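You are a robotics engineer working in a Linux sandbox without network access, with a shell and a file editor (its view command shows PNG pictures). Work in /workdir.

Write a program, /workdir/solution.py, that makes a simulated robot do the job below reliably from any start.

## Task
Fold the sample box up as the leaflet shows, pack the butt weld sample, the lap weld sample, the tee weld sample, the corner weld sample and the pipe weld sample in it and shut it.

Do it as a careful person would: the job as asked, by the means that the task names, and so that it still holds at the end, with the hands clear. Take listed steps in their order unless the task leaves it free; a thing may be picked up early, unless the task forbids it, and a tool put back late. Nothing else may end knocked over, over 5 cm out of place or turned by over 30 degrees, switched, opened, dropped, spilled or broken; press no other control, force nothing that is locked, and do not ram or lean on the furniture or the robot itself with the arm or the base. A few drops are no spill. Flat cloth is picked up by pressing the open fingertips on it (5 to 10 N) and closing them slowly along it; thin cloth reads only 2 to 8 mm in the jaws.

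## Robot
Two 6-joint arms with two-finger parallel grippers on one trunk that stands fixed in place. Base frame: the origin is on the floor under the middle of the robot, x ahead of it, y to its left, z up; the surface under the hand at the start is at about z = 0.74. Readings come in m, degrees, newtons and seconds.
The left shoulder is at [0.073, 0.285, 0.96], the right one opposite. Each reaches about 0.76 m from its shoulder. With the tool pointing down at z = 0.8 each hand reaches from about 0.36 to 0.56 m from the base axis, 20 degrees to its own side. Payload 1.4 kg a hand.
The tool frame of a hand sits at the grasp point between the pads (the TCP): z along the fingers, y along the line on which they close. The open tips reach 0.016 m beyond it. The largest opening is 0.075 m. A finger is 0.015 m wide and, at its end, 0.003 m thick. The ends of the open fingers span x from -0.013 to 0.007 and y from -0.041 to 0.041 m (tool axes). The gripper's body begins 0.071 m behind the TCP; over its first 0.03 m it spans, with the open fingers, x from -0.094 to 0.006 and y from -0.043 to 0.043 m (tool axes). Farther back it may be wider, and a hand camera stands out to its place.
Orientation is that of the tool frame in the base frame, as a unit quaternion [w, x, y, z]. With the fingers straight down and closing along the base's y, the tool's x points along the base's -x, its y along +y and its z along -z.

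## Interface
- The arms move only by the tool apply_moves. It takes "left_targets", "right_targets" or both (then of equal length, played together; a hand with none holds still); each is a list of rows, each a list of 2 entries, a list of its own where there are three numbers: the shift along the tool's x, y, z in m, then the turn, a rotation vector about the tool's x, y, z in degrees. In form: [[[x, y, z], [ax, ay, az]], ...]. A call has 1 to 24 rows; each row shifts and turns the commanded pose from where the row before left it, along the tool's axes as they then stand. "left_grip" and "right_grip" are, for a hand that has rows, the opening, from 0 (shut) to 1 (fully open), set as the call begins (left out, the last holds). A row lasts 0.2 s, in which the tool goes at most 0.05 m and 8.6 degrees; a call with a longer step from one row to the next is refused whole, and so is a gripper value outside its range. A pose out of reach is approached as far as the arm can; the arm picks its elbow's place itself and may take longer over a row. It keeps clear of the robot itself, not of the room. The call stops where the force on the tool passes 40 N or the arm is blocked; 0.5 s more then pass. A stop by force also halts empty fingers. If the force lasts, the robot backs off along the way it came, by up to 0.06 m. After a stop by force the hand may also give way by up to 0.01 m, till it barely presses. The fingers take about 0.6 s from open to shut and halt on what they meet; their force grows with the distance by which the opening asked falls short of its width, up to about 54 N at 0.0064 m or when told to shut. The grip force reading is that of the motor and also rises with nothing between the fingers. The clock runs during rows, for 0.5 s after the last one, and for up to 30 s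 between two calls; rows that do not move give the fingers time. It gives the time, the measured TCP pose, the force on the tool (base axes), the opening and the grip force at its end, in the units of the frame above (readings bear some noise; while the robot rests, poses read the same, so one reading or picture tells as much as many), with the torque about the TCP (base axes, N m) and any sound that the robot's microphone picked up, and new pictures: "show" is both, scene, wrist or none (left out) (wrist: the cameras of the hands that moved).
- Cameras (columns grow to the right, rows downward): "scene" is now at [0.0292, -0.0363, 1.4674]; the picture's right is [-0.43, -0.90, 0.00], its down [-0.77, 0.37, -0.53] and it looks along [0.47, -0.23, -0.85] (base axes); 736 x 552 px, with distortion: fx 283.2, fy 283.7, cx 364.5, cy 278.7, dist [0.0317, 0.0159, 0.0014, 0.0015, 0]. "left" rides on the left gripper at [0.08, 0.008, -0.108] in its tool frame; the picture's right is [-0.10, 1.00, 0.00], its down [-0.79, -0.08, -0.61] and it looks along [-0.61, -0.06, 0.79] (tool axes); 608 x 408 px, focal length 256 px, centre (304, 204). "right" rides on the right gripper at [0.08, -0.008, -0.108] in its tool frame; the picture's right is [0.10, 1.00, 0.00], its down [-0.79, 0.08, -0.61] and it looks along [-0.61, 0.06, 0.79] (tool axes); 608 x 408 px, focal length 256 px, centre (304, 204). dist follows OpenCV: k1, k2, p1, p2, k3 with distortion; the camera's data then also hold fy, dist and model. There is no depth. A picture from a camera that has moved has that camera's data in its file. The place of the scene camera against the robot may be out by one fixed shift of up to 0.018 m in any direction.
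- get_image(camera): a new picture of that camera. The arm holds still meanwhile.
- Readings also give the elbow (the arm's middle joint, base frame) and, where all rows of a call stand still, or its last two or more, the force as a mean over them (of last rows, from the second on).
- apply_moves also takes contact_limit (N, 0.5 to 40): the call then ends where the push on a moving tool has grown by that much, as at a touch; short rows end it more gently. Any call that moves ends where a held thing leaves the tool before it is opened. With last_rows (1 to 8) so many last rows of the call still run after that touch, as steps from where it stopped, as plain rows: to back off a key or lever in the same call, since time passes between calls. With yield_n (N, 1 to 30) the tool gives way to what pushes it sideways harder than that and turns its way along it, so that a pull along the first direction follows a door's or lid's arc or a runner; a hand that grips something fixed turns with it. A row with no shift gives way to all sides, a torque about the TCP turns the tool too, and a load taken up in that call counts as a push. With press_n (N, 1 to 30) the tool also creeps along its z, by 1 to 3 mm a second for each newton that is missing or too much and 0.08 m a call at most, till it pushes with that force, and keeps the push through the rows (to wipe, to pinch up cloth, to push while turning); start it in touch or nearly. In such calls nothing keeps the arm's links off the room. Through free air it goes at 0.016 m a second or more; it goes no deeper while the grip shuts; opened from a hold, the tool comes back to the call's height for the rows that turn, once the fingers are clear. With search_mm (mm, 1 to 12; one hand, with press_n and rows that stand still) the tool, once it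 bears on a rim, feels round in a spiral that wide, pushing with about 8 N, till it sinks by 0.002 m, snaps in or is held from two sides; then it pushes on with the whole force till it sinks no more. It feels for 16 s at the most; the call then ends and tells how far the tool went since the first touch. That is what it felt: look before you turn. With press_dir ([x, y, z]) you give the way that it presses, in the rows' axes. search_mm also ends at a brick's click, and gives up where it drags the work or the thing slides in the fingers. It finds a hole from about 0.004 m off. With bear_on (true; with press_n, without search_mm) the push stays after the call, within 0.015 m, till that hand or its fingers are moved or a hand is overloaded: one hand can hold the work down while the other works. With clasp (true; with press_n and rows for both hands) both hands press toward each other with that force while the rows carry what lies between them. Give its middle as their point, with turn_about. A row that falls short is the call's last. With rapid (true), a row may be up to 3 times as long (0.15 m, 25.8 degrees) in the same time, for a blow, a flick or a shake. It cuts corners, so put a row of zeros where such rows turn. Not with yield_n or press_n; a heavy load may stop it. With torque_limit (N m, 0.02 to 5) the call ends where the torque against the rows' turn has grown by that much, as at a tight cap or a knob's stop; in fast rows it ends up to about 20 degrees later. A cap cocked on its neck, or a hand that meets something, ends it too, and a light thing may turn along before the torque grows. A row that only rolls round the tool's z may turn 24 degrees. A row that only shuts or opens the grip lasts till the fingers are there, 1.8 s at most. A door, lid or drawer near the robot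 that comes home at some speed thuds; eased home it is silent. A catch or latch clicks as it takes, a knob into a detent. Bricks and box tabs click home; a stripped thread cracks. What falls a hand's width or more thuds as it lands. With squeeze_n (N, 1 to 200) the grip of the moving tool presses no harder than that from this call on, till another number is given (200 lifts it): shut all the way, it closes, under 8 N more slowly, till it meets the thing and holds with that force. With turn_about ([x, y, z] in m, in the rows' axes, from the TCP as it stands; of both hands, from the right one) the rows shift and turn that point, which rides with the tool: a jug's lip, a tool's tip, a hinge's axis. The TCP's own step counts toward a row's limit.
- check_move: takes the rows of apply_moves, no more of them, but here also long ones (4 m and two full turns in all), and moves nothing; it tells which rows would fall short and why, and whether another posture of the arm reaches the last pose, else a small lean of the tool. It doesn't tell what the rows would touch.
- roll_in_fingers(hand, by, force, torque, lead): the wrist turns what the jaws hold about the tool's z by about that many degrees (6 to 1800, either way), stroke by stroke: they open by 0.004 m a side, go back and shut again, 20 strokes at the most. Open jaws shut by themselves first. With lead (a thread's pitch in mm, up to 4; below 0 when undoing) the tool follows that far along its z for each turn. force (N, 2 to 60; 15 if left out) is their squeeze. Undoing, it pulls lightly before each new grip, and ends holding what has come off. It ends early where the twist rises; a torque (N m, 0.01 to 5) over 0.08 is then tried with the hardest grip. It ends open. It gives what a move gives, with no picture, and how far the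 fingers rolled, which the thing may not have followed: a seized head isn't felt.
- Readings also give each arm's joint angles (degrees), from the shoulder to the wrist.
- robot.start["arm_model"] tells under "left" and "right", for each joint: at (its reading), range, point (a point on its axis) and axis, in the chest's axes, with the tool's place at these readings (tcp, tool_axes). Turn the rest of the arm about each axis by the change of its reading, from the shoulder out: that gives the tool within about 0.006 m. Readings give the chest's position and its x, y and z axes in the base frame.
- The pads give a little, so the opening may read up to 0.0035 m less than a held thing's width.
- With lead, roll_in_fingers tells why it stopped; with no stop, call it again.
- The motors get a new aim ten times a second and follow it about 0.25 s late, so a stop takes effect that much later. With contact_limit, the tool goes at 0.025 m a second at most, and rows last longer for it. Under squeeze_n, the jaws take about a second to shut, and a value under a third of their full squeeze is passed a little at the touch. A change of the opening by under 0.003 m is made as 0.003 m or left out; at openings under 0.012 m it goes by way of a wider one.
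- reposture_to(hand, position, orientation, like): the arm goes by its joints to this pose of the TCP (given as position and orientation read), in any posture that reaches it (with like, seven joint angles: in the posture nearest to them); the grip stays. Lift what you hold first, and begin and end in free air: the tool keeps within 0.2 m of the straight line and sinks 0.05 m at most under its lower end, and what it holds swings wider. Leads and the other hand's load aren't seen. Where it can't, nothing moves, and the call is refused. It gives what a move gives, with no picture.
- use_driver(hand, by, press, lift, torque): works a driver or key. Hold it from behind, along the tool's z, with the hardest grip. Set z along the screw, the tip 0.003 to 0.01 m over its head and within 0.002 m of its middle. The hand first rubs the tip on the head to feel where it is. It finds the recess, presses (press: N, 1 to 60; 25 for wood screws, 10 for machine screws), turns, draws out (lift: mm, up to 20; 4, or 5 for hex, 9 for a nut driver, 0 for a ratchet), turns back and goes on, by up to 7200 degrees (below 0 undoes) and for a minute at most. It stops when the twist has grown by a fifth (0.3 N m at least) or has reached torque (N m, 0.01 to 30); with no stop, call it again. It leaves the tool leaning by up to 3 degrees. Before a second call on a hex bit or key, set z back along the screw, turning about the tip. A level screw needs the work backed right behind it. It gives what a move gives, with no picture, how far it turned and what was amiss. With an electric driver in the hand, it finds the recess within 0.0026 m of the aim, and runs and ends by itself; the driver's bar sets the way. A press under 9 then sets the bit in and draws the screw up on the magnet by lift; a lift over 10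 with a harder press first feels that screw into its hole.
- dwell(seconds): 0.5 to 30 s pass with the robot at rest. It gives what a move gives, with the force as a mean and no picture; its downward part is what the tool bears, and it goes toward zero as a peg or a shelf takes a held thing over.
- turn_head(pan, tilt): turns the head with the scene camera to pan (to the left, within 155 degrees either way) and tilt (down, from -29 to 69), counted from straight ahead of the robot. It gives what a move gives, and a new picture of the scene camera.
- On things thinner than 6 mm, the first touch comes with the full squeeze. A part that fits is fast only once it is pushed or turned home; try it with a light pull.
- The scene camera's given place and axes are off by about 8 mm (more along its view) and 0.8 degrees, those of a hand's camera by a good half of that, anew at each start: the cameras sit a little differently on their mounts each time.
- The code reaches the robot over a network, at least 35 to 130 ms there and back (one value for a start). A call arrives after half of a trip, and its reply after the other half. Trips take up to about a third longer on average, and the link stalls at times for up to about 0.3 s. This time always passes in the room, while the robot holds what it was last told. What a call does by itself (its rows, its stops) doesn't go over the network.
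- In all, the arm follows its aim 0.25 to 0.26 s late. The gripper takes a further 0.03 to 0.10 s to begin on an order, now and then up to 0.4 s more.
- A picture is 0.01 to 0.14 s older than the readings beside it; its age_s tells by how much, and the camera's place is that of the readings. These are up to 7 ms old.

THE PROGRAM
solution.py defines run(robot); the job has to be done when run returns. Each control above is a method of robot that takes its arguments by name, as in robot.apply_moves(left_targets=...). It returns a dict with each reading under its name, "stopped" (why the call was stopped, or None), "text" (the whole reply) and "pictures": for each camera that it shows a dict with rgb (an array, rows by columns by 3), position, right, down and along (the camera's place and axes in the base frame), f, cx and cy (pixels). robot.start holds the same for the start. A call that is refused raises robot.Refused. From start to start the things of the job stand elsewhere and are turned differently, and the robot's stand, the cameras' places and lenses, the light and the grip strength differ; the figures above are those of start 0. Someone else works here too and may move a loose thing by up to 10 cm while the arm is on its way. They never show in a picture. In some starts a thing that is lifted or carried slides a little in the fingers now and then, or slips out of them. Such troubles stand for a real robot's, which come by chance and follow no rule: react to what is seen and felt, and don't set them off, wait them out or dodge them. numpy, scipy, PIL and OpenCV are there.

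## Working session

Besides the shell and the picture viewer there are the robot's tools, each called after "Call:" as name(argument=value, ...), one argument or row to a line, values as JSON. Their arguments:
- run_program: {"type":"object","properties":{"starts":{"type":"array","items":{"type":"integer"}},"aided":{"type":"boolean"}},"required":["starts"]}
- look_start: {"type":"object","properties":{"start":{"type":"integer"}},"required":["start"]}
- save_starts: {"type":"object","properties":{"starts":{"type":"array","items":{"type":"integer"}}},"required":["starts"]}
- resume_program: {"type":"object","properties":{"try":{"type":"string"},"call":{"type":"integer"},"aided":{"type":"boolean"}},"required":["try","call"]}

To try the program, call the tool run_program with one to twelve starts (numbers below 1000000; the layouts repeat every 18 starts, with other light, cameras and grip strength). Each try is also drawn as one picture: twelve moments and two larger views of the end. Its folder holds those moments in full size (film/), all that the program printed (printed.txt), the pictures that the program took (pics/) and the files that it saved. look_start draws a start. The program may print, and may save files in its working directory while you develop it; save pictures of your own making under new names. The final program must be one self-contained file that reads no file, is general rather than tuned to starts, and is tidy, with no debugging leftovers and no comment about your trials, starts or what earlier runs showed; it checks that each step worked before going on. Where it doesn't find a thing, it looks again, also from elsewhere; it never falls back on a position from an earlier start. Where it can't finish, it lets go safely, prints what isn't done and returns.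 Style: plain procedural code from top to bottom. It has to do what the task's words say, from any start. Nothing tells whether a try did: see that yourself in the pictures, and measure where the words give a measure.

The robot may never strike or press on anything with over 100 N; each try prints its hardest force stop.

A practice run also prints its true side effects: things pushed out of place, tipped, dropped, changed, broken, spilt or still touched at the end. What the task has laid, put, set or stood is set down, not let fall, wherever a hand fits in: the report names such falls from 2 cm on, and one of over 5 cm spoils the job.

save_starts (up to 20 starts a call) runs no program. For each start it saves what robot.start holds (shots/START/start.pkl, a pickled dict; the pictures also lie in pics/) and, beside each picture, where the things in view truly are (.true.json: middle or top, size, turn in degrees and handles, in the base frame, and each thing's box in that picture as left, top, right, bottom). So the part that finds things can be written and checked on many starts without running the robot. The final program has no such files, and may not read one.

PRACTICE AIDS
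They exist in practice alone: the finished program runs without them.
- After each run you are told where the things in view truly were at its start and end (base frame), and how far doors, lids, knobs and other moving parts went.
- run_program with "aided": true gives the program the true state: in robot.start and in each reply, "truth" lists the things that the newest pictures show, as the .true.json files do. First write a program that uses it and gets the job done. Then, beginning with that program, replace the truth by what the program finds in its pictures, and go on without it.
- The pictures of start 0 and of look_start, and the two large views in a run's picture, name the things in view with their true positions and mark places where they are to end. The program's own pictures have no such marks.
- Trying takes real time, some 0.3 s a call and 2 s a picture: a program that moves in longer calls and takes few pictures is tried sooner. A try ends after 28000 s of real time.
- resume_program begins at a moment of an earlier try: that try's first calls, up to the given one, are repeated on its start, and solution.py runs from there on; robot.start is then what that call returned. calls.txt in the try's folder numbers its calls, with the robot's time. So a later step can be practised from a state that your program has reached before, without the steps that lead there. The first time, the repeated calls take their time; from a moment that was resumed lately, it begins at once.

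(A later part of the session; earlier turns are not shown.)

```bash
cd /workdir/src; cat j_pack.py k_shut.py z_run.py
```

```text
def blank_room():
    """How far each cell is from all places that the flat blank takes or passes."""
    start = place_of(S["frame"])
    return room_from_blank([start + share * (FLAT_PLACE - start) for share in np.linspace(0, 1, 7)] + [NEAR_PLACE, WORK_PLACE, (0.335, 0.125, 0), (0.362, 0.135, 0)])


def find_samples():
    """Note the loose samples, looking in more directions where some are missing."""
    found, count = [], len(SAMPLES) - len(S["packed"])
    for heading in (0, -22, 25, 55):
        for sample in sweep_for_samples(heading) if len(found) < count and (heading >= 0 or S["table_edge"] < -0.52) else []:
            if is_loose(sample) and all(apart(sample["foot"], other["foot"]) > 0.035 for other in found):
                found.append(sample)
    S["samples"] = sorted(found, key=lambda sample: -sample["quality"])[:count]


def is_loose(sample):
    """Whether this may be a sample that is yet to be packed, and not a part of the other things on the table."""
    u, v, _ = S["frame"][1].T @ (sample["foot"] - S["frame"][0])
    packed = angle("front wall") > 60 and abs(u) < 0.095 and abs(v) < 0.08
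    return not packed and (sample["foot"][1] < S["sample_side"] or S["bare"][cell_of(sample["foot"])] > 0.015)


def clear_the_way():
    """Set aside every sample that lies on the blank or where it is to go."""
    map_ground(scene_camera())
    S["bare"], S["sample_side"] = distance_to(~S["wood"]), S["frame"][0][1] - 0.17
    find_samples()
    room = blank_room()
    for _ in range(12):
        in_way = [sample for sample in S["samples"] if room[cell_of(sample["foot"])] < 0.04]
        if not in_way:
            return park("right")
        try:
            sample = min(in_way, key=lambda sample: sample["foot"][1])
            pick(sample)
            set_aside(sample, room)
        except MISHAPS as mishap:
            print(f"set a sample aside: {mishap}")
            put_back()
            find_samples()
    raise RuntimeError("could not clear the blank")


def cloth_in_view(cam):
    """The cells of the orange cloth, how far each is from the blank, and how far inside the cloth."""
    orange = cv2.morphologyEx(from_above(cam, (cam["tint"] > 0.9).astype(np.uint8), TABLE + 0.005), cv2.MORPH_OPEN, np.ones((3, 3)))
    _, labels, stats, _ = cv2.connectedComponentsWithStats(orange)
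    cloth = (stats[labels, -1] > 500) & (orange > 0)
    return CORNER + CELL * np.argwhere(cloth), room_from_blank([place_of(S["frame"])])[cloth], distance_to(~cloth)[cloth]


def free_from_cloth():
    """Where the cloth's corner lies on or under the blank, hold the blank down and draw the corner off it, or it would be dragged along."""
    for _ in range(3):
        cells, gap, depth = cloth_in_view(scene_camera())
        if (gap < 0.007).sum() < 12:
            return
        corner = cells[gap < 0.007].mean(0)
        spot = np.r_[cells[(np.hypot(*(cells - corner).T) + 5 * np.maximum(0.024 - gap, 0) + 3 * np.maximum(0.012 - depth, 0)).argmin()], TABLE]
        way, heading, hold = 0.05 * np.r_[unit(cells.mean(0) - corner), 0], bearing(spot), on_table([0, 0.02, 0])
        try:
            go(left=[raised("left"), pressing("left", hold, 0.14), pressing("left", hold, 0.015)], grips={"left": 0, "right": 0.45}, squeeze_n=30,
               right=travel(leaning(spot + 0.04 * UP, heading, 28)), rest=0)
            go(left=pressing("left", hold, -0.002), right=leaning(spot + 0.002 * UP, heading, 28), step=0.004)
            go(left=pressing("left", hold, 0, 12))
            shut("right", leaning(spot + 0.002 * UP, heading, 28), 30)
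            go(right=[leaning(spot + 0.5 * way + 0.02 * UP, heading, 34), leaning(spot + way + 0.025 * UP, heading, 40)], step=0.008)
            go(right=S["aim"]["right"], grips={"right": 0.45}, rest=3)
            go(left=pressing("left", hold, 0.05), right=leaning(spot + 0.5 * way + 0.08 * UP, heading, 40), step=0.015, rest=0)
            park(*HANDS)
            overlook("left")
            park("left")
        except MISHAPS as mishap:
            print(f"draw the cloth off: {mishap}")
            let_go()


def put_back():
    """Take a sample that is still held back to where it lay, or else lower it till it rests; then let go."""
    try:
        if holding():
            set_down(S["hold"]["foot"], S["hold"]["heading"], S["hold"]["tilt"], None if angle("back wall") else 0.79)
    except MISHAPS:
        with suppress(*MISHAPS):
            if holding():
                go(right=(np.r_[true_pose("right")[0][:2], TABLE + 0.014], true_pose("right")[1]), step=0.01, contact_limit=12)
    S["hold"] = None
    let_go()


def free_slot(half):
    """The place (u, v) in the box that has the most room for a sample of these half sizes, the corners first."""
    def crowding(slot):
        return sum(max(0, (half + other + [0.01, 0.004] - abs(slot - place)).min()) for place, other in S["packed"])
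    edge, front, back = 0.066 - half[0], 0.02, -0.036
    return min(np.array([(edge, front), (-edge, front), (edge, back), (-edge, back), (0, -0.008), (0, front), (0, back)]), key=crowding)


def over_box():
    return at([0, -0.05, 0.135], [0.12, sd(22), -cd(22)], [0, -1, 0])


def check_contents():
    """Look into the box: forget each place that turns out empty, and note a sample that lies at none of them."""
    go(right=travel(over_box(), 0.86), show="wrist", rest=3)
    if not see_box("right"):
        overlook("right", BACK_WALL)
        go(right=over_box(), show="wrist", rest=3)
    cam = hand_camera("right", S["last"])
    floor = np.mgrid[-0.08:0.081:0.003, -0.06:0.052:0.003].reshape(2, -1).T
    pixels = project(cam, [on_table([u, v, 0.012]) for u, v in floor])
    steel = floor[map_coordinates(prepare(cam)["tint"], pixels.T[::-1], order=0, mode="nearest") < 0.22]
    S["packed"] = [(place, half) for place, half in S["packed"] if (abs(steel - place) < half + 0.005).all(1).sum() > 15]
    for place, half in S["packed"]:
        steel = steel[(abs(steel - place) > half + 0.014).any(1)]
    if len(steel) > 50 and len(S["packed"]) + len(S["samples"]) < len(SAMPLES):
        S["packed"].append((np.median(steel, axis=0), np.array([0.026, 0.026])))


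def put_in_box(sample):
    """Carry the held sample over the lid and set it down in the box."""
    hold = S["hold"]
    go(right=travel(over_box()), step=0.03, show="wrist", rest=3)
    check_hold()
    look("right")
    half = np.array([0.025, 0.018] if hold["width"] > 0.042 else [0.018 if hold["width"] < 0.02 else hold["width"] / 2, 0.025])
    slot = free_slot(half)
    foot, heading = on_table([*slot, CARD]), place_of(S["frame"])[2] + 90
    tilts = np.arange(np.clip(hold["tilt"] - 12, 18, 28), 34, 2)
    tilt = next((t for t in tilts if margin("right", *leaning(tip_on(foot, heading, t) + 0.07 * UP, heading, t)) > 6), tilts[-1])
    set_down(foot, heading, tilt, TABLE + 0.075)
    S["packed"].append((slot, half))
    S["samples"] = [other for other in S["samples"] if other is not sample]
    check_contents()


def take_stock():
    """Find the box and the samples anew, in it and around it."""
    S["samples"] = []
    find_box("right", BACK_WALL)
    set_box_ready()
    check_contents()
    find_samples()


def pack_samples():
    """Put the samples into the box, the handiest first."""
    for _ in range(20):
        try:
            if not S["samples"] and len(S["packed"]) < len(SAMPLES):
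                take_stock()
            if not S["samples"]:
                break
            sample = min(S["samples"], key=lambda sample: plan_grip(sample)[-1])
            pick(sample)
            put_in_box(sample)
        except MISHAPS as mishap:
            print(f"pack a sample: {mishap}")
            put_back()
            S["samples"] = []
    park("right")


TUCK = [0.2, -sd(38), -cd(38)], [-1, 0, 0]
SPAN = 0.072
# The lid's way up and over: the back wall's and the lid's bend, the finger's place on the lid (mm), the hand's pitch and its push (N).
LIFT = ((14, 0, 120, 20, 0), (30, 0, 110, 22, 0.5), (50, 3, 90, 30, 1), (62, 6, 80, 33, 1))
SWING = ((70, 10, 72, 33, 1), (88, 25, 62, 30, 1.5))
# The flap's way in: the left fingertips' place (v, z in mm), the lid's bend, and the push on the lid (N).
SHOEHORN = ((58, 77, 66, 2), (59, 68, 71, 3), (61, 63, 80, 5))
SHUT = {"back wall": 88, "lid": 92, "flap": 86} | dict.fromkeys(EARS, 89)
LID_STATES = [{"back wall": wall, "lid": lid, "flap": 60} for wall in range(10, 86, 5) for lid in range(0, min(wall + 21, 61), 10)]
LID_STATES += [{"back wall": 88, "lid": lid, "flap": min(lid + 5, 86)} for lid in range(50, 96, 3)]


def on_lid(wall, lid, reach, pitch, push=0, width=0):
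    """The right hand's upper fingertip on the lid's outer face, reach (mm) from its crease."""
    R, t = folded("lid", {"back wall": wall, "lid": lid})
    tip = R @ [0, -0.1271 - reach / 1000, -0.002] + t
    return at(tip, [0, cd(pitch), -sd(pitch)], [-1, 0, 0], push * R[:, 2], TIP + [0, width / 2, 0])


def over_corner(lid, push):
    """One right fingertip on the lid and the other behind the upright back wall."""
    return on_lid(90, lid, 62, np.degrees(np.arcsin((0.062 * sd(lid) - 0.003 * cd(lid) + 0.001) / SPAN)), push, SPAN)


def on_front(v, z, push=0, press=0):
    """The shut left fingertips at (v, z) in mm by the front wall."""
    return at([0, v / 1000, z / 1000], *TUCK, [0, -push, -press])


def lid_bend():
    return angle("back wall") + angle("lid")


def is_shut():
    return lid_bend() >= 173


def swing_lid():
    """Hold the front wall down and bring the lid over, till its flap hangs above that wall."""
    low = lid_bend() < 70
    if low:
        set_box_ready()
    under = np.clip(angle("back wall") + 0.72 * angle("lid") - 4.5, 3.5, 11)
    pitch = 29 - 0.8 * under
    p, R, _ = on_lid(under, 0, 165, pitch) if low else on_lid(45, 0, 80, 33)
    go(right=[raised("right"), (np.r_[p[0], p[1] - 0.03, max(p[2] + 0.08, 0.9)], R), (p + [0, -0.02, 0.02], R), (p, R)],
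       left=[raised("left"), on_front(100, 90)], grips=dict.fromkeys(HANDS, 0), squeeze_n=30, rest=0)
    go(left=on_front(69, 68), step=0.02, rest=0)
    go(left=on_front(69, 54), step=0.004, rest=0)
    go(left=on_front(69, 57, 0, 8))
    if low:
        go(right=[on_lid(*stage) for stage in ((under, 0, 128, pitch),) + LIFT], step=0.012, rest=0)
    go(right=[on_lid(*stage, SPAN) for stage in SWING], grips={"right": SPAN / 0.075}, step=0.01, rest=0)
    go(right=over_corner(42, 1.5), step=0.006)
    go(left=[on_front(72, 62), on_front(115, 70)], rest=0)
    go(left=on_front(120, 112), right=over_corner(56, 2), step=0.012, rest=0)


def felt_bend():
    """The lid's bend, from the height of the right hand on it."""
    return 62 + (TABLE + 0.061 - tip_of("right")[2]) / 0.00072


def tuck_flap(deeper, higher):
    """Bend the flap in with the left fingertips and follow it down behind the front wall. Tells whether the lid came down."""
    extra = 0
    for _ in range(4):
        go(left=on_front(94, 112), right=over_corner(61 + extra, 2), step=0.006, rest=3)
        if abs(felt_bend() - 61.5) < 1.5:
            break
        extra += np.clip(61.5 - felt_bend(), -4, 4)
    for v, z, push in ((80, 106, 0), (68, 97, 2), (59, 88, 3)):
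        go(left=on_front(v - deeper, z + higher, push), step=0.004)
    for v, z, bend, push in SHOEHORN:
        go(left=on_front(v - deeper, z + higher, 3), right=over_corner(bend + extra, push), step=0.003)
    if felt_bend() > 75:
        return True
    go(right=over_corner(61 + extra, 2), left=on_front(70, 76), step=0.004)
    go(left=[on_front(105, 76), on_front(115, 112)], step=0.01, rest=0)
    return False


def shut_lid():
    """Swing the lid over, tuck its flap in and press it home."""
    overlook("right", LID_STATES)
    if is_shut():
        return
    swing_lid()
    if not any(tuck_flap(*change) for change in ((0, 0), (5, 0), (2, 7), (7, -5))):
        raise RuntimeError("the flap would not go in")
    go(left=on_front(64, 64, 2), right=over_corner(86, 6), step=0.003, rest=1)
    go(left=on_front(84, 68), right=over_corner(86, 5), step=0.004)
    go(left=[on_front(82, 92), on_front(52, 87)], right=over_corner(86, 3), step=0.012)
    go(left=on_front(52, 54, 0, 3), step=0.004)
    ask("dwell", seconds=SET_TIME)
    p, R, _ = over_corner(90, 0)
    go(right=(p - 0.06 * R[:, 2], R), left=on_front(52, 100), step=0.01, rest=0)
    park(*HANDS)
    ask("dwell", seconds=SET_TIME)
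    S["angles"].update(SHUT)
    overlook("right", LID_STATES)


def shut_box():
    see_to("shut the lid", shut_lid, is_shut, "right", LID_STATES)
    park(*HANDS)


def measure_arms():
    for pan in (0, -15, 15):
        try:
            park(*HANDS)
            ask("turn_head", pan=pan, tilt=65)
            return calibrate()
        except MISHAPS as mishap:
            print(f"measure the arms: {mishap}")
            S["errors"] = dict.fromkeys(HANDS, ARM_USUAL)
            let_go()
    raise RuntimeError("could not measure the arms against the blank")


def run(robot):
    begin(robot)
    undone = ["folding the box", "packing the samples", "shutting the box"]
    try:
        measure_arms()
        clear_the_way()
        free_from_cloth()
        fold_box()
        undone.remove("folding the box")
        pack_samples()
        if len(S["packed"]) == len(SAMPLES):
            undone.remove("packing the samples")
        shut_box()
        undone.remove("shutting the box")
    except MISHAPS as mishap:
        print(f"Stopped: {mishap}.")
        put_back()
    print(f"Not done: {', '.join(undone)} ({len(S['packed'])} samples are in)." if undone else "The box is folded, packed and shut.")
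```

```bash
cd /workdir/src; cat f_samples.py g_pick.py
```

```text
def block(along, across, up):
    """Corners (m) of a block's foot and of its top."""
    ring = [(along[0], across[0]), (along[1], across[0]), (along[1], across[1]), (along[0], across[1])]
    return np.array([[(x, y, z) for x, y in ring] for z in up]) / 1000


def drum(radius, up):
    return np.array([[(radius * cd(a), radius * sd(a), z) for a in range(0, 360, 20)] for z in up]) / 1000


# Each sample as upright parts from the bottom up (x along its length), and the turn after which it looks the same.
SAMPLES = {
    "butt": ([block((-25, 25), (-14, 14), (0, 14)), block((-2.5, 2.5), (-11, 11), (15, 15))], 180),
    "lap": ([block((-24, 24), (-18, 18), (0, 7)), block((-6, 24), (-18, 18), (7, 15))], 360),
    "tee": ([block((-25, 25), (-18, 18), (0, 4)), block((-25, 25), (-2, 2), (4, 24))], 180),
    "corner": ([block((-25, 25), (-14, 14), (0, 4)), block((-25, 25), (10, 14), (4, 24))], 360),
    "pipe": ([drum(17, (0, 24)), drum(13, (24, 24))], 1)}
PLATE = 0.01


def steel_in(cam, span):
    """From 1 where the picture is dark and grey like a sample to -1 elsewhere; span is a sample's length in pixels."""
    red = cv2.GaussianBlur(cam["rgb"][..., 0].astype(np.float32), (0, 0), 0.7)
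    shade = red / (cv2.morphologyEx(red, cv2.MORPH_CLOSE, np.ones((int(1.4 * span) | 1,) * 2)) + 1)
    grey = np.maximum((0.27 - cam["tint"]) / 0.08, (0.38 - shade) / 0.1)
    steel = np.clip(np.minimum((0.77 - shade) / 0.1, grey), -1, 1)
    disc = cv2.getStructuringElement(cv2.MORPH_ELLIPSE, (max(3, int(span / 8) | 1),) * 2)
    return cv2.morphologyEx(cv2.morphologyEx(steel, cv2.MORPH_CLOSE, disc), cv2.MORPH_OPEN, disc)


def ground_in(cam):
    """Where the picture shows wood or card, and where the light plate."""
    warm = (cam["tint"] > 0.33) & (cam["tint"] < 0.8)
    light = (cam["tint"] < 0.2) & (cam["rgb"][..., 0] > 0.65 * np.median(cam["rgb"][..., 0][warm]))
    return warm.astype(np.uint8), light.astype(np.uint8)


def fit_sample(cam, near, reach):
    """The sample whose outline and edges best suit the picture within reach (m) of a place: its kind, foot, yaw and the fit's quality."""
    foot = np.array([near[0], near[1], TABLE + PLATE / 2])
    scale = cam["f"] / ((foot - cam["position"]) @ cam["along"])
    half, slack = int(0.05 * scale), int(reach * scale) + 1
    middle = project(cam, foot + 0.01 * UP)[0].round()
    steel, light, tint = (cv2.getRectSubPix(image, (2 * (half + slack) + 1,) * 2, tuple(middle)) for image in (steel_in(cam, 0.05 * scale), cam["log"], cam["tint"]))
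    edges = np.tanh(np.linalg.norm(np.gradient(cv2.GaussianBlur(light, (0, 0), 0.8)) + np.gradient(0.5 * tint), axis=0) / 0.06)
    window = np.dstack([steel, cv2.GaussianBlur(edges, (0, 0), 0.8)]).astype(np.float32)
    rim = cv2.getStructuringElement(cv2.MORPH_ELLIPSE, (2 * max(2, round(0.005 * scale)) + 1,) * 2)

    def trial(kind, yaw):
        faces = np.zeros((2 * half + 1,) * 2, np.uint8)
        for k, part in enumerate(SAMPLES[kind][0]):
            pixels = np.int32(16 * (project(cam, foot + part @ rot(UP, yaw).T) - middle + half))
            cv2.fillConvexPoly(faces, cv2.convexHull(pixels), 2 * k + 1, shift=4)
            cv2.fillConvexPoly(faces, pixels[len(pixels) // 2:], 2 * k + 2, shift=4)
        body, lines = faces > 0, faces > cv2.erode(faces, np.ones((3, 3)))
        ring = (cv2.dilate(faces, rim) > 0) & ~body
        plain = (body | ring) & ~lines
        template = np.dstack([0.35 * (body / body.sum() - ring / ring.sum()), lines / lines.sum() - plain / plain.sum()])
        _, quality, _, corner = cv2.minMaxLoc(cv2.matchTemplate(window, template.astype(np.float32), cv2.TM_CCORR))
        return quality, kind, yaw, corner

    quality, kind, yaw, corner = max(trial(kind, yaw) for kind in SAMPLES for yaw in range(0, SAMPLES[kind][1], 6))
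    pixel = project(cam, foot + 0.01 * UP)[0] + corner - slack
    around = on_plane(cam, pixel, foot[2] + 0.01) + [[0.03 * cd(a), 0.03 * sd(a), -0.008] for a in range(0, 360, 10)]
    around = project(cam, around[around[:, 1] >= min(S["table_edge"] + 0.012, around[:, 1].max())])
    wood, plate = (map_coordinates(mask, around.T[::-1], order=0).sum() for mask in ground_in(cam))
    rise = PLATE * np.clip(2 * plate / max(wood + plate, 1) - 0.3, 0, 1)
    return dict(kind=kind, foot=on_plane(cam, pixel, TABLE + rise + 0.01)[0] - 0.01 * UP, yaw=yaw, quality=quality)


def spot_samples(cam):
    """All samples that stand out in this picture of the hand's camera."""
    steel = from_above(cam, steel_in(cam, 0.05 * cam["f"] / (cam["position"][2] - TABLE)) + 1, TABLE + 0.015)
    blobs = cv2.GaussianBlur(steel, (0, 0), 3) - cv2.GaussianBlur(steel, (0, 0), 10)
    peaks = np.argwhere((blobs > 0.55) & (blobs == cv2.dilate(blobs, np.ones((15, 15)))))
    found = []
    for x, y in CORNER + CELL * peaks:
        column, row = project(cam, [x, y, TABLE + 0.015])[0]
        in_clear = 12 < column < 596 and 10 < row < (165 if 90 < column < 520 else 300)
        if in_clear and 0.17 < x < 0.9 and y > S["table_edge"]:
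            found.append(fit_sample(cam, (x, y), 0.02))
    return [sample for sample in found if sample["quality"] > 0.42 and sample["foot"][1] > S["table_edge"]]


def map_ground(cam):
    """Add this picture to the maps of wood and plate, and note how far the table reaches to the right."""
    wood, plate = ground_in(cam)
    S["wood"] |= from_above(cam, wood) > 0
    S["plate"] |= from_above(cam, plate, TABLE + PLATE) > 0
    band = S["wood"][round((0.2 - CORNER[0]) / CELL):round((0.7 - CORNER[0]) / CELL)]
    S["table_edge"] = CORNER[1] + CELL * np.argmax(band.sum(0) > 25)


def leaning(tip, heading, tilt, back=0):
    """An aim with the jaws closing level, the fingers leaning toward heading and their lowest corner at tip."""
    ahead = np.array([cd(heading), sd(heading), 0])
    R = axes(ahead * sd(tilt) - UP * cd(tilt), -ahead)
    return np.asarray(tip) - R @ (TIP + [0.005, 0, back]), R


def sweep_for_samples(heading):
    """Look over the table with the right hand's camera, going outward along heading. Gives the samples, the clearest first."""
    cams = []
    for reach, height, tilt in ((0.22, 0.98, 0), (0.32, 0.96, 7), (0.44, 0.94, 16), (0.54, 0.93, 28)):
        tip = [0.06 + max(reach * cd(heading), 0.2), -0.3 + reach * sd(heading), height]
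        r = go(right=leaning(tip, heading, tilt), grips={"right": 1}, show="wrist", rest=3)
        prepare(r["pictures"]["right"])
        cams.append(hand_camera("right", r))
        map_ground(cams[-1])
    found = []
    for sample in sorted((sample for cam in cams for sample in spot_samples(cam)), key=lambda sample: -sample["quality"]):
        if all(apart(sample["foot"], other["foot"]) > 0.035 for other in found):
            found.append(sample)
    return found


def apart(a, b):
    return np.hypot(a[0] - b[0], a[1] - b[1])


def hand_balls(pose, opening):
    """Centres and radii of balls that stand for the right hand and its wrist; the first fifty are the fingers."""
    slices = ((0.014, -0.009, 0.003), (0.002, -0.023, 0.006), (-0.014, -0.039, 0.01), (-0.034, -0.058, 0.016), (-0.056, -0.082, 0.026))
    balls = [(x, side * (opening + thick) / 2, z, thick / 2) for z, front, thick in slices for x in np.linspace(front, 0.005 - thick / 2, 5) for side in (-1, 1)]
    balls += [(x, y, -0.087, 0.016) for x in np.linspace(-0.08, -0.008, 4) for y in np.linspace(-0.033, 0.033, 4)]
    balls = np.array(balls + [(0.08, -0.008, -0.108, 0.022), (0.04, -0.005, -0.108, 0.01), (-0.044, 0, -0.125, 0.04), (-0.044, 0, -0.165, 0.04)])
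    centres, q = pose[0] + balls[:, :3] @ pose[1].T, joints_for("right", *pose)
    pitch = q[1:4].sum() - 90
    motor = centres[-1] + 0.055 * np.array([sd(pitch) * cd(q[0]), sd(pitch) * sd(q[0]), cd(pitch)])
    return np.vstack([centres, motor]), np.r_[balls[:, 3], 0.042]


def box_points(frame, angles):
    """Points all over the box's panels."""
    points = []
    for name in PANELS:
        corners = outline(name, angles)
        rim = np.concatenate([np.linspace(a, b, int(np.linalg.norm(b - a) / 0.012) + 2) for a, b in zip(corners, np.roll(corners, 1, 0))])
        points += [rim, rim[::2] * 0.66 + corners.mean(0) * 0.34, rim[::4] * 0.3 + corners.mean(0) * 0.7]
    return frame[0] + np.concatenate(points) @ frame[1].T


def obstacles(near, spare):
    """Balls that stand for the raised parts of the box near a place and for all loose samples but one."""
    points = box_points(S["frame"], S["angles"])
    balls = [(*p, 0.003) for p in points if p[2] > TABLE + 0.012 and apart(p, near) < 0.25]
    balls += [(*(other["foot"] + [s * cd(other["yaw"]), s * sd(other["yaw"]), 0.008]), 0.021)
              for other in S["samples"] if other is not spare for s in (-0.011, 0.011)]
    return np.array(balls + [(0, 0, 0, 0)])


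def wall_gap(pose, opening):
    """How far the right hand stays from the wall along the table's right edge."""
    centres, radii = hand_balls(pose, opening)
    return (centres[:, 1] - radii).min() - S["table_edge"] + 0.012


def clearance(pose, opening, balls):
    """How far the right hand stays from these balls, the table, the robot's platform and, on its way in too, the wall."""
    centres, radii = hand_balls(pose, opening)
    x, _, z = centres.T
    return min((cdist(centres, balls[:, :3]) - radii[:, None] - balls[:, 3]).min(), (z - radii)[50:].min() - TABLE,
               (np.maximum(x - 0.16, z - 0.865) - radii).min(), wall_gap(pose, opening) - max(0, 0.03 * pose[1][1, 2]))


def bearing(point):
    return np.degrees(np.arctan2(point[1] + 0.3, point[0] - 0.06))


def tip_on(foot, heading, tilt):
    """Where the fingers' lowest corner goes so that the pads lie about the middle of a sample."""
    return foot - (0.011 - 0.00024 * tilt) * np.array([cd(heading), sd(heading), 0])


def plan_grip(sample, liked=None, spare=None):
    """The best way to take a sample: heading, tilt, opening, and what speaks against it."""
    balls, plans = obstacles(sample["foot"], spare or sample), []
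    for heading in sample["yaw"] + np.arange(0, 360, 10):
        askew = 0 if sample["kind"] == "pipe" else abs((heading - sample["yaw"] + 90) % 180 - 90)
        for tilt in (4, 12, 20, 28, 35, 41, 45):
            pose = leaning(tip_on(sample["foot"], heading, tilt), heading, tilt)
            room = margin("right", *pose)
            if room > 1 and margin("right", pose[0] - 0.07 * pose[1][:, 2], pose[1]) > 1:
                opening = 0.073 if askew >= 15 else 0.058 if wall_gap(pose, 0.058) > 0.008 else 0.05
                cost = abs(tilt - 20) / 50 + min(askew / 20, 1 + (90 - askew) / 20) + max(0, 10 - room) / 15
                cost += 200 * max(0, 0.01 - clearance(pose, opening, balls)) + abs((heading - bearing(sample["foot"]) + 180) % 360 - 180) / 400
                cost += sum(0.4 + 0.8 * (cd(heading - tried) > cd(25)) for foot, tried in S["misses"] if apart(foot, sample["foot"]) < 0.025)
                plans.append((heading, tilt, opening, cost + (0 if liked is None else 0.3 * (1 - cd(heading - liked)))))
    return min(plans, key=lambda plan: plan[-1], default=(bearing(sample["foot"]), 45, 0.073, np.inf))


def travel(goal, height=None):
    """Aims that take the right hand up to height, else to above the lid's flap, then across and over to goal."""
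    (p, R, _), (q, Q) = S["aim"]["right"], goal[:2]
    height = height or TABLE + max(0.15, outline("flap", S["angles"])[:, 2].max() + 0.047)
    p, q = np.r_[p[:2], max(p[2], height)], np.r_[q[:2], max(q[2], height)]
    halfway = chain("right", (joints_for("right", p, R) + joints_for("right", q, Q)) / 2)[1]
    return [(p, R), ((p + q) / 2, halfway), (q, Q), goal]


def look_at(sample, heading, tilt):
    """Hover over a sample and measure it anew."""
    tip = tip_on(sample["foot"], heading, tilt)
    for extra in range(0, 60, 5):
        pose = leaning(tip + 0.02 * UP, heading, min(tilt + extra, 50), 0.07 + max(0, tilt + extra - 50) / 300)
        if margin("right", *pose) > 3:
            break
    pose[0][1] += max(0, 0.012 - wall_gap(pose, 0.075))
    near = apart(pose[0], S["aim"]["right"][0]) < 0.12 and sample["foot"][1] < S["frame"][0][1] - 0.38
    r = go(right=pose if near else travel(pose), grips={"right": 1}, show="wrist", rest=3)
    prepare(r["pictures"]["right"])
    seen = fit_sample(hand_camera("right", r), sample["foot"], 0.028)
    if seen["quality"] < 0.4:
        S["misses"].append((sample["foot"], heading))
        raise RuntimeError("it is not where it was seen")
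    sample.update(seen)
    stretch = np.clip(apart(seen["foot"], (0.06, -0.3)) - 0.59, 0, 0.09)
    sample["foot"] = seen["foot"] + (0.002 + 0.11 * stretch) * rot(UP, heading)[:, 0]  # a stretched arm sees things too near


def draw_near(sample):
    """Press the shut fingertips on a sample that lies too far off for a grip, with the hand on its side, and slide it nearer."""
    def reaching(back, height, press=0):
        return sample["foot"] + (0.02 - back) * ahead + height * UP - R @ TIP, R, np.r_[-press * UP, np.cross(R @ TIP, -press * UP)]

    ahead = rot(UP, bearing(sample["foot"]) - 4)[:, 0]
    R = axes(ahead * sd(56) - UP * cd(56), np.cross(UP, ahead))
    go(right=[reaching(0.08, 0.11), reaching(0, 0.045)], grips={"right": 0}, squeeze_n=30, rest=1)
    go(right=reaching(0, 0.003), step=0.004)
    height = min(tip_of("right")[2] - sample["foot"][2], 0.018)
    go(right=reaching(0, height, 7))
    go(right=reaching(0.08, height, 7), step=0.006)
    go(right=[reaching(0.08, height), reaching(0.09, 0.11)], step=0.015, rest=0)
    sample["foot"] = sample["foot"] - 0.055 * ahead


def pick(sample):
    """Take a sample and lift it a little."""
    heading, tilt, *_ = plan_grip(sample)
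    for _ in range(5):
        before, liked = sample["foot"], heading
        look_at(sample, heading, tilt)
        heading, tilt, opening, cost = plan_grip(sample, liked)
        if cost == np.inf:
            draw_near(sample)
        elif apart(before, sample["foot"]) < 0.006 and cd(heading - liked) > cd(25):
            break
    if cost == np.inf:
        raise RuntimeError("it lies out of reach")
    misses = sum(apart(foot, sample["foot"]) < 0.025 for foot, _ in S["misses"])
    tip = tip_on(sample["foot"], heading, tilt) + (0, 0.009, 0, -0.009)[misses % 4] * rot(UP, heading)[:, 0]
    S["misses"].append((sample["foot"], heading))
    go(right=leaning(tip + 0.012 * UP, heading, tilt, 0.03), grips={"right": opening / 0.075}, step=0.025, rest=1)
    go(right=[leaning(tip + 0.01 * UP, heading, tilt), leaning(tip - 0.002 * UP, heading, tilt)], step=0.005)
    if tip_of("right")[2] > tip[2] + 0.013:
        raise RuntimeError("the fingers landed on something")
    width = shut("right", leaning(tip - 0.001 * UP, heading, tilt), 45)
    S["hold"] = dict(foot=sample["foot"], heading=heading, tilt=tilt, width=width)
    go(right=leaning(tip + 0.025 * UP, heading, tilt), step=0.01)
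    check_hold()
    S["misses"].pop()


def holding():
    return S["hold"] is not None and S["last"]["right_width"] > 0.0015


def check_hold():
    if not holding():
        raise RuntimeError("the fingers are empty")


def set_down(foot, heading, tilt, height=None):
    """Carry what the right hand holds to foot, at this height or else above the lid's flap, set it down and let go."""
    tip = tip_on(np.asarray(foot), heading, tilt)
    go(right=travel(leaning(np.r_[tip[:2], height or 0.83], heading, tilt), height), step=0.03, rest=0)
    go(right=leaning(tip + 0.012 * UP, heading, tilt), step=0.015, rest=1)
    check_hold()
    go(right=leaning(tip - 0.002 * UP, heading, tilt), step=0.005)
    S["hold"] = None
    go(right=leaning(tip, heading, tilt), grips={"right": min(1, (S["last"]["right_width"] + 0.011) / 0.075)}, rest=3)
    go(right=[leaning(tip + 0.03 * UP, heading, tilt), leaning(tip + 0.085 * UP, heading, tilt)], step=0.02, rest=0)


def distance_to(mask):
    return CELL * cv2.distanceTransform((~mask).astype(np.uint8), cv2.DIST_L2, 5)


def room_from_blank(places):
    """For each cell of the table, how far it is from the flat blank at any of these places."""
    swept = np.zeros(CELLS, np.uint8)
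    for origin, B in map(frame_of, places):
        for name in PANELS:
            cv2.fillPoly(swept, [np.int32(((origin + outline(name, {}) @ B.T)[:, :2] - CORNER)[:, ::-1] / CELL)], 1)
    return distance_to(swept > 0)


def cell_of(point):
    return tuple(np.round((np.asarray(point)[:2] - CORNER) / CELL).clip(0, np.subtract(CELLS, 1)).astype(int))


def free_spot(sample, room):
    """A level place near the right arm that is clear of the blank, the wall and the other samples."""
    x, y = CORNER[:, None, None] + CELL * np.indices(CELLS)
    wood, plate = (distance_to(cv2.morphologyEx(S[key].astype(np.uint8), cv2.MORPH_CLOSE, np.ones((5, 5))) == 0) for key in ("wood", "plate"))
    crowd = np.min([np.hypot(x - other["foot"][0], y - other["foot"][1]) for other in S["samples"] if other is not sample] + [np.ones(CELLS)], axis=0)
    lacks = (0.034 - np.maximum(wood, plate), 0.056 - room, 0.072 - crowd, S["table_edge"] + 0.055 - y, 0.27 - x, np.hypot(x - 0.06, y + 0.3) - 0.52)
    cost = 30 * np.maximum(lacks, 0).sum(0) + 0.3 * np.hypot(x - sample["foot"][0], y - sample["foot"][1]) - np.minimum(crowd, 0.1)
    cell = np.unravel_index(cost.argmin(), CELLS)
    return np.array([x[cell], y[cell], TABLE + PLATE * (plate[cell] > wood[cell])])


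def set_aside(sample, room):
    """Put the held sample down on a free spot, lying so that it is easy to take again."""
    foot, hold = free_spot(sample, room), S["hold"]
    heading, tilt, *_ = plan_grip(dict(sample, foot=foot, kind="pipe"), spare=sample)
    set_down(foot, heading, max(tilt, min(hold["tilt"], 35) - 8), 0.79)
    sample.update(foot=foot, yaw=sample["yaw"] + heading - hold["heading"])
```

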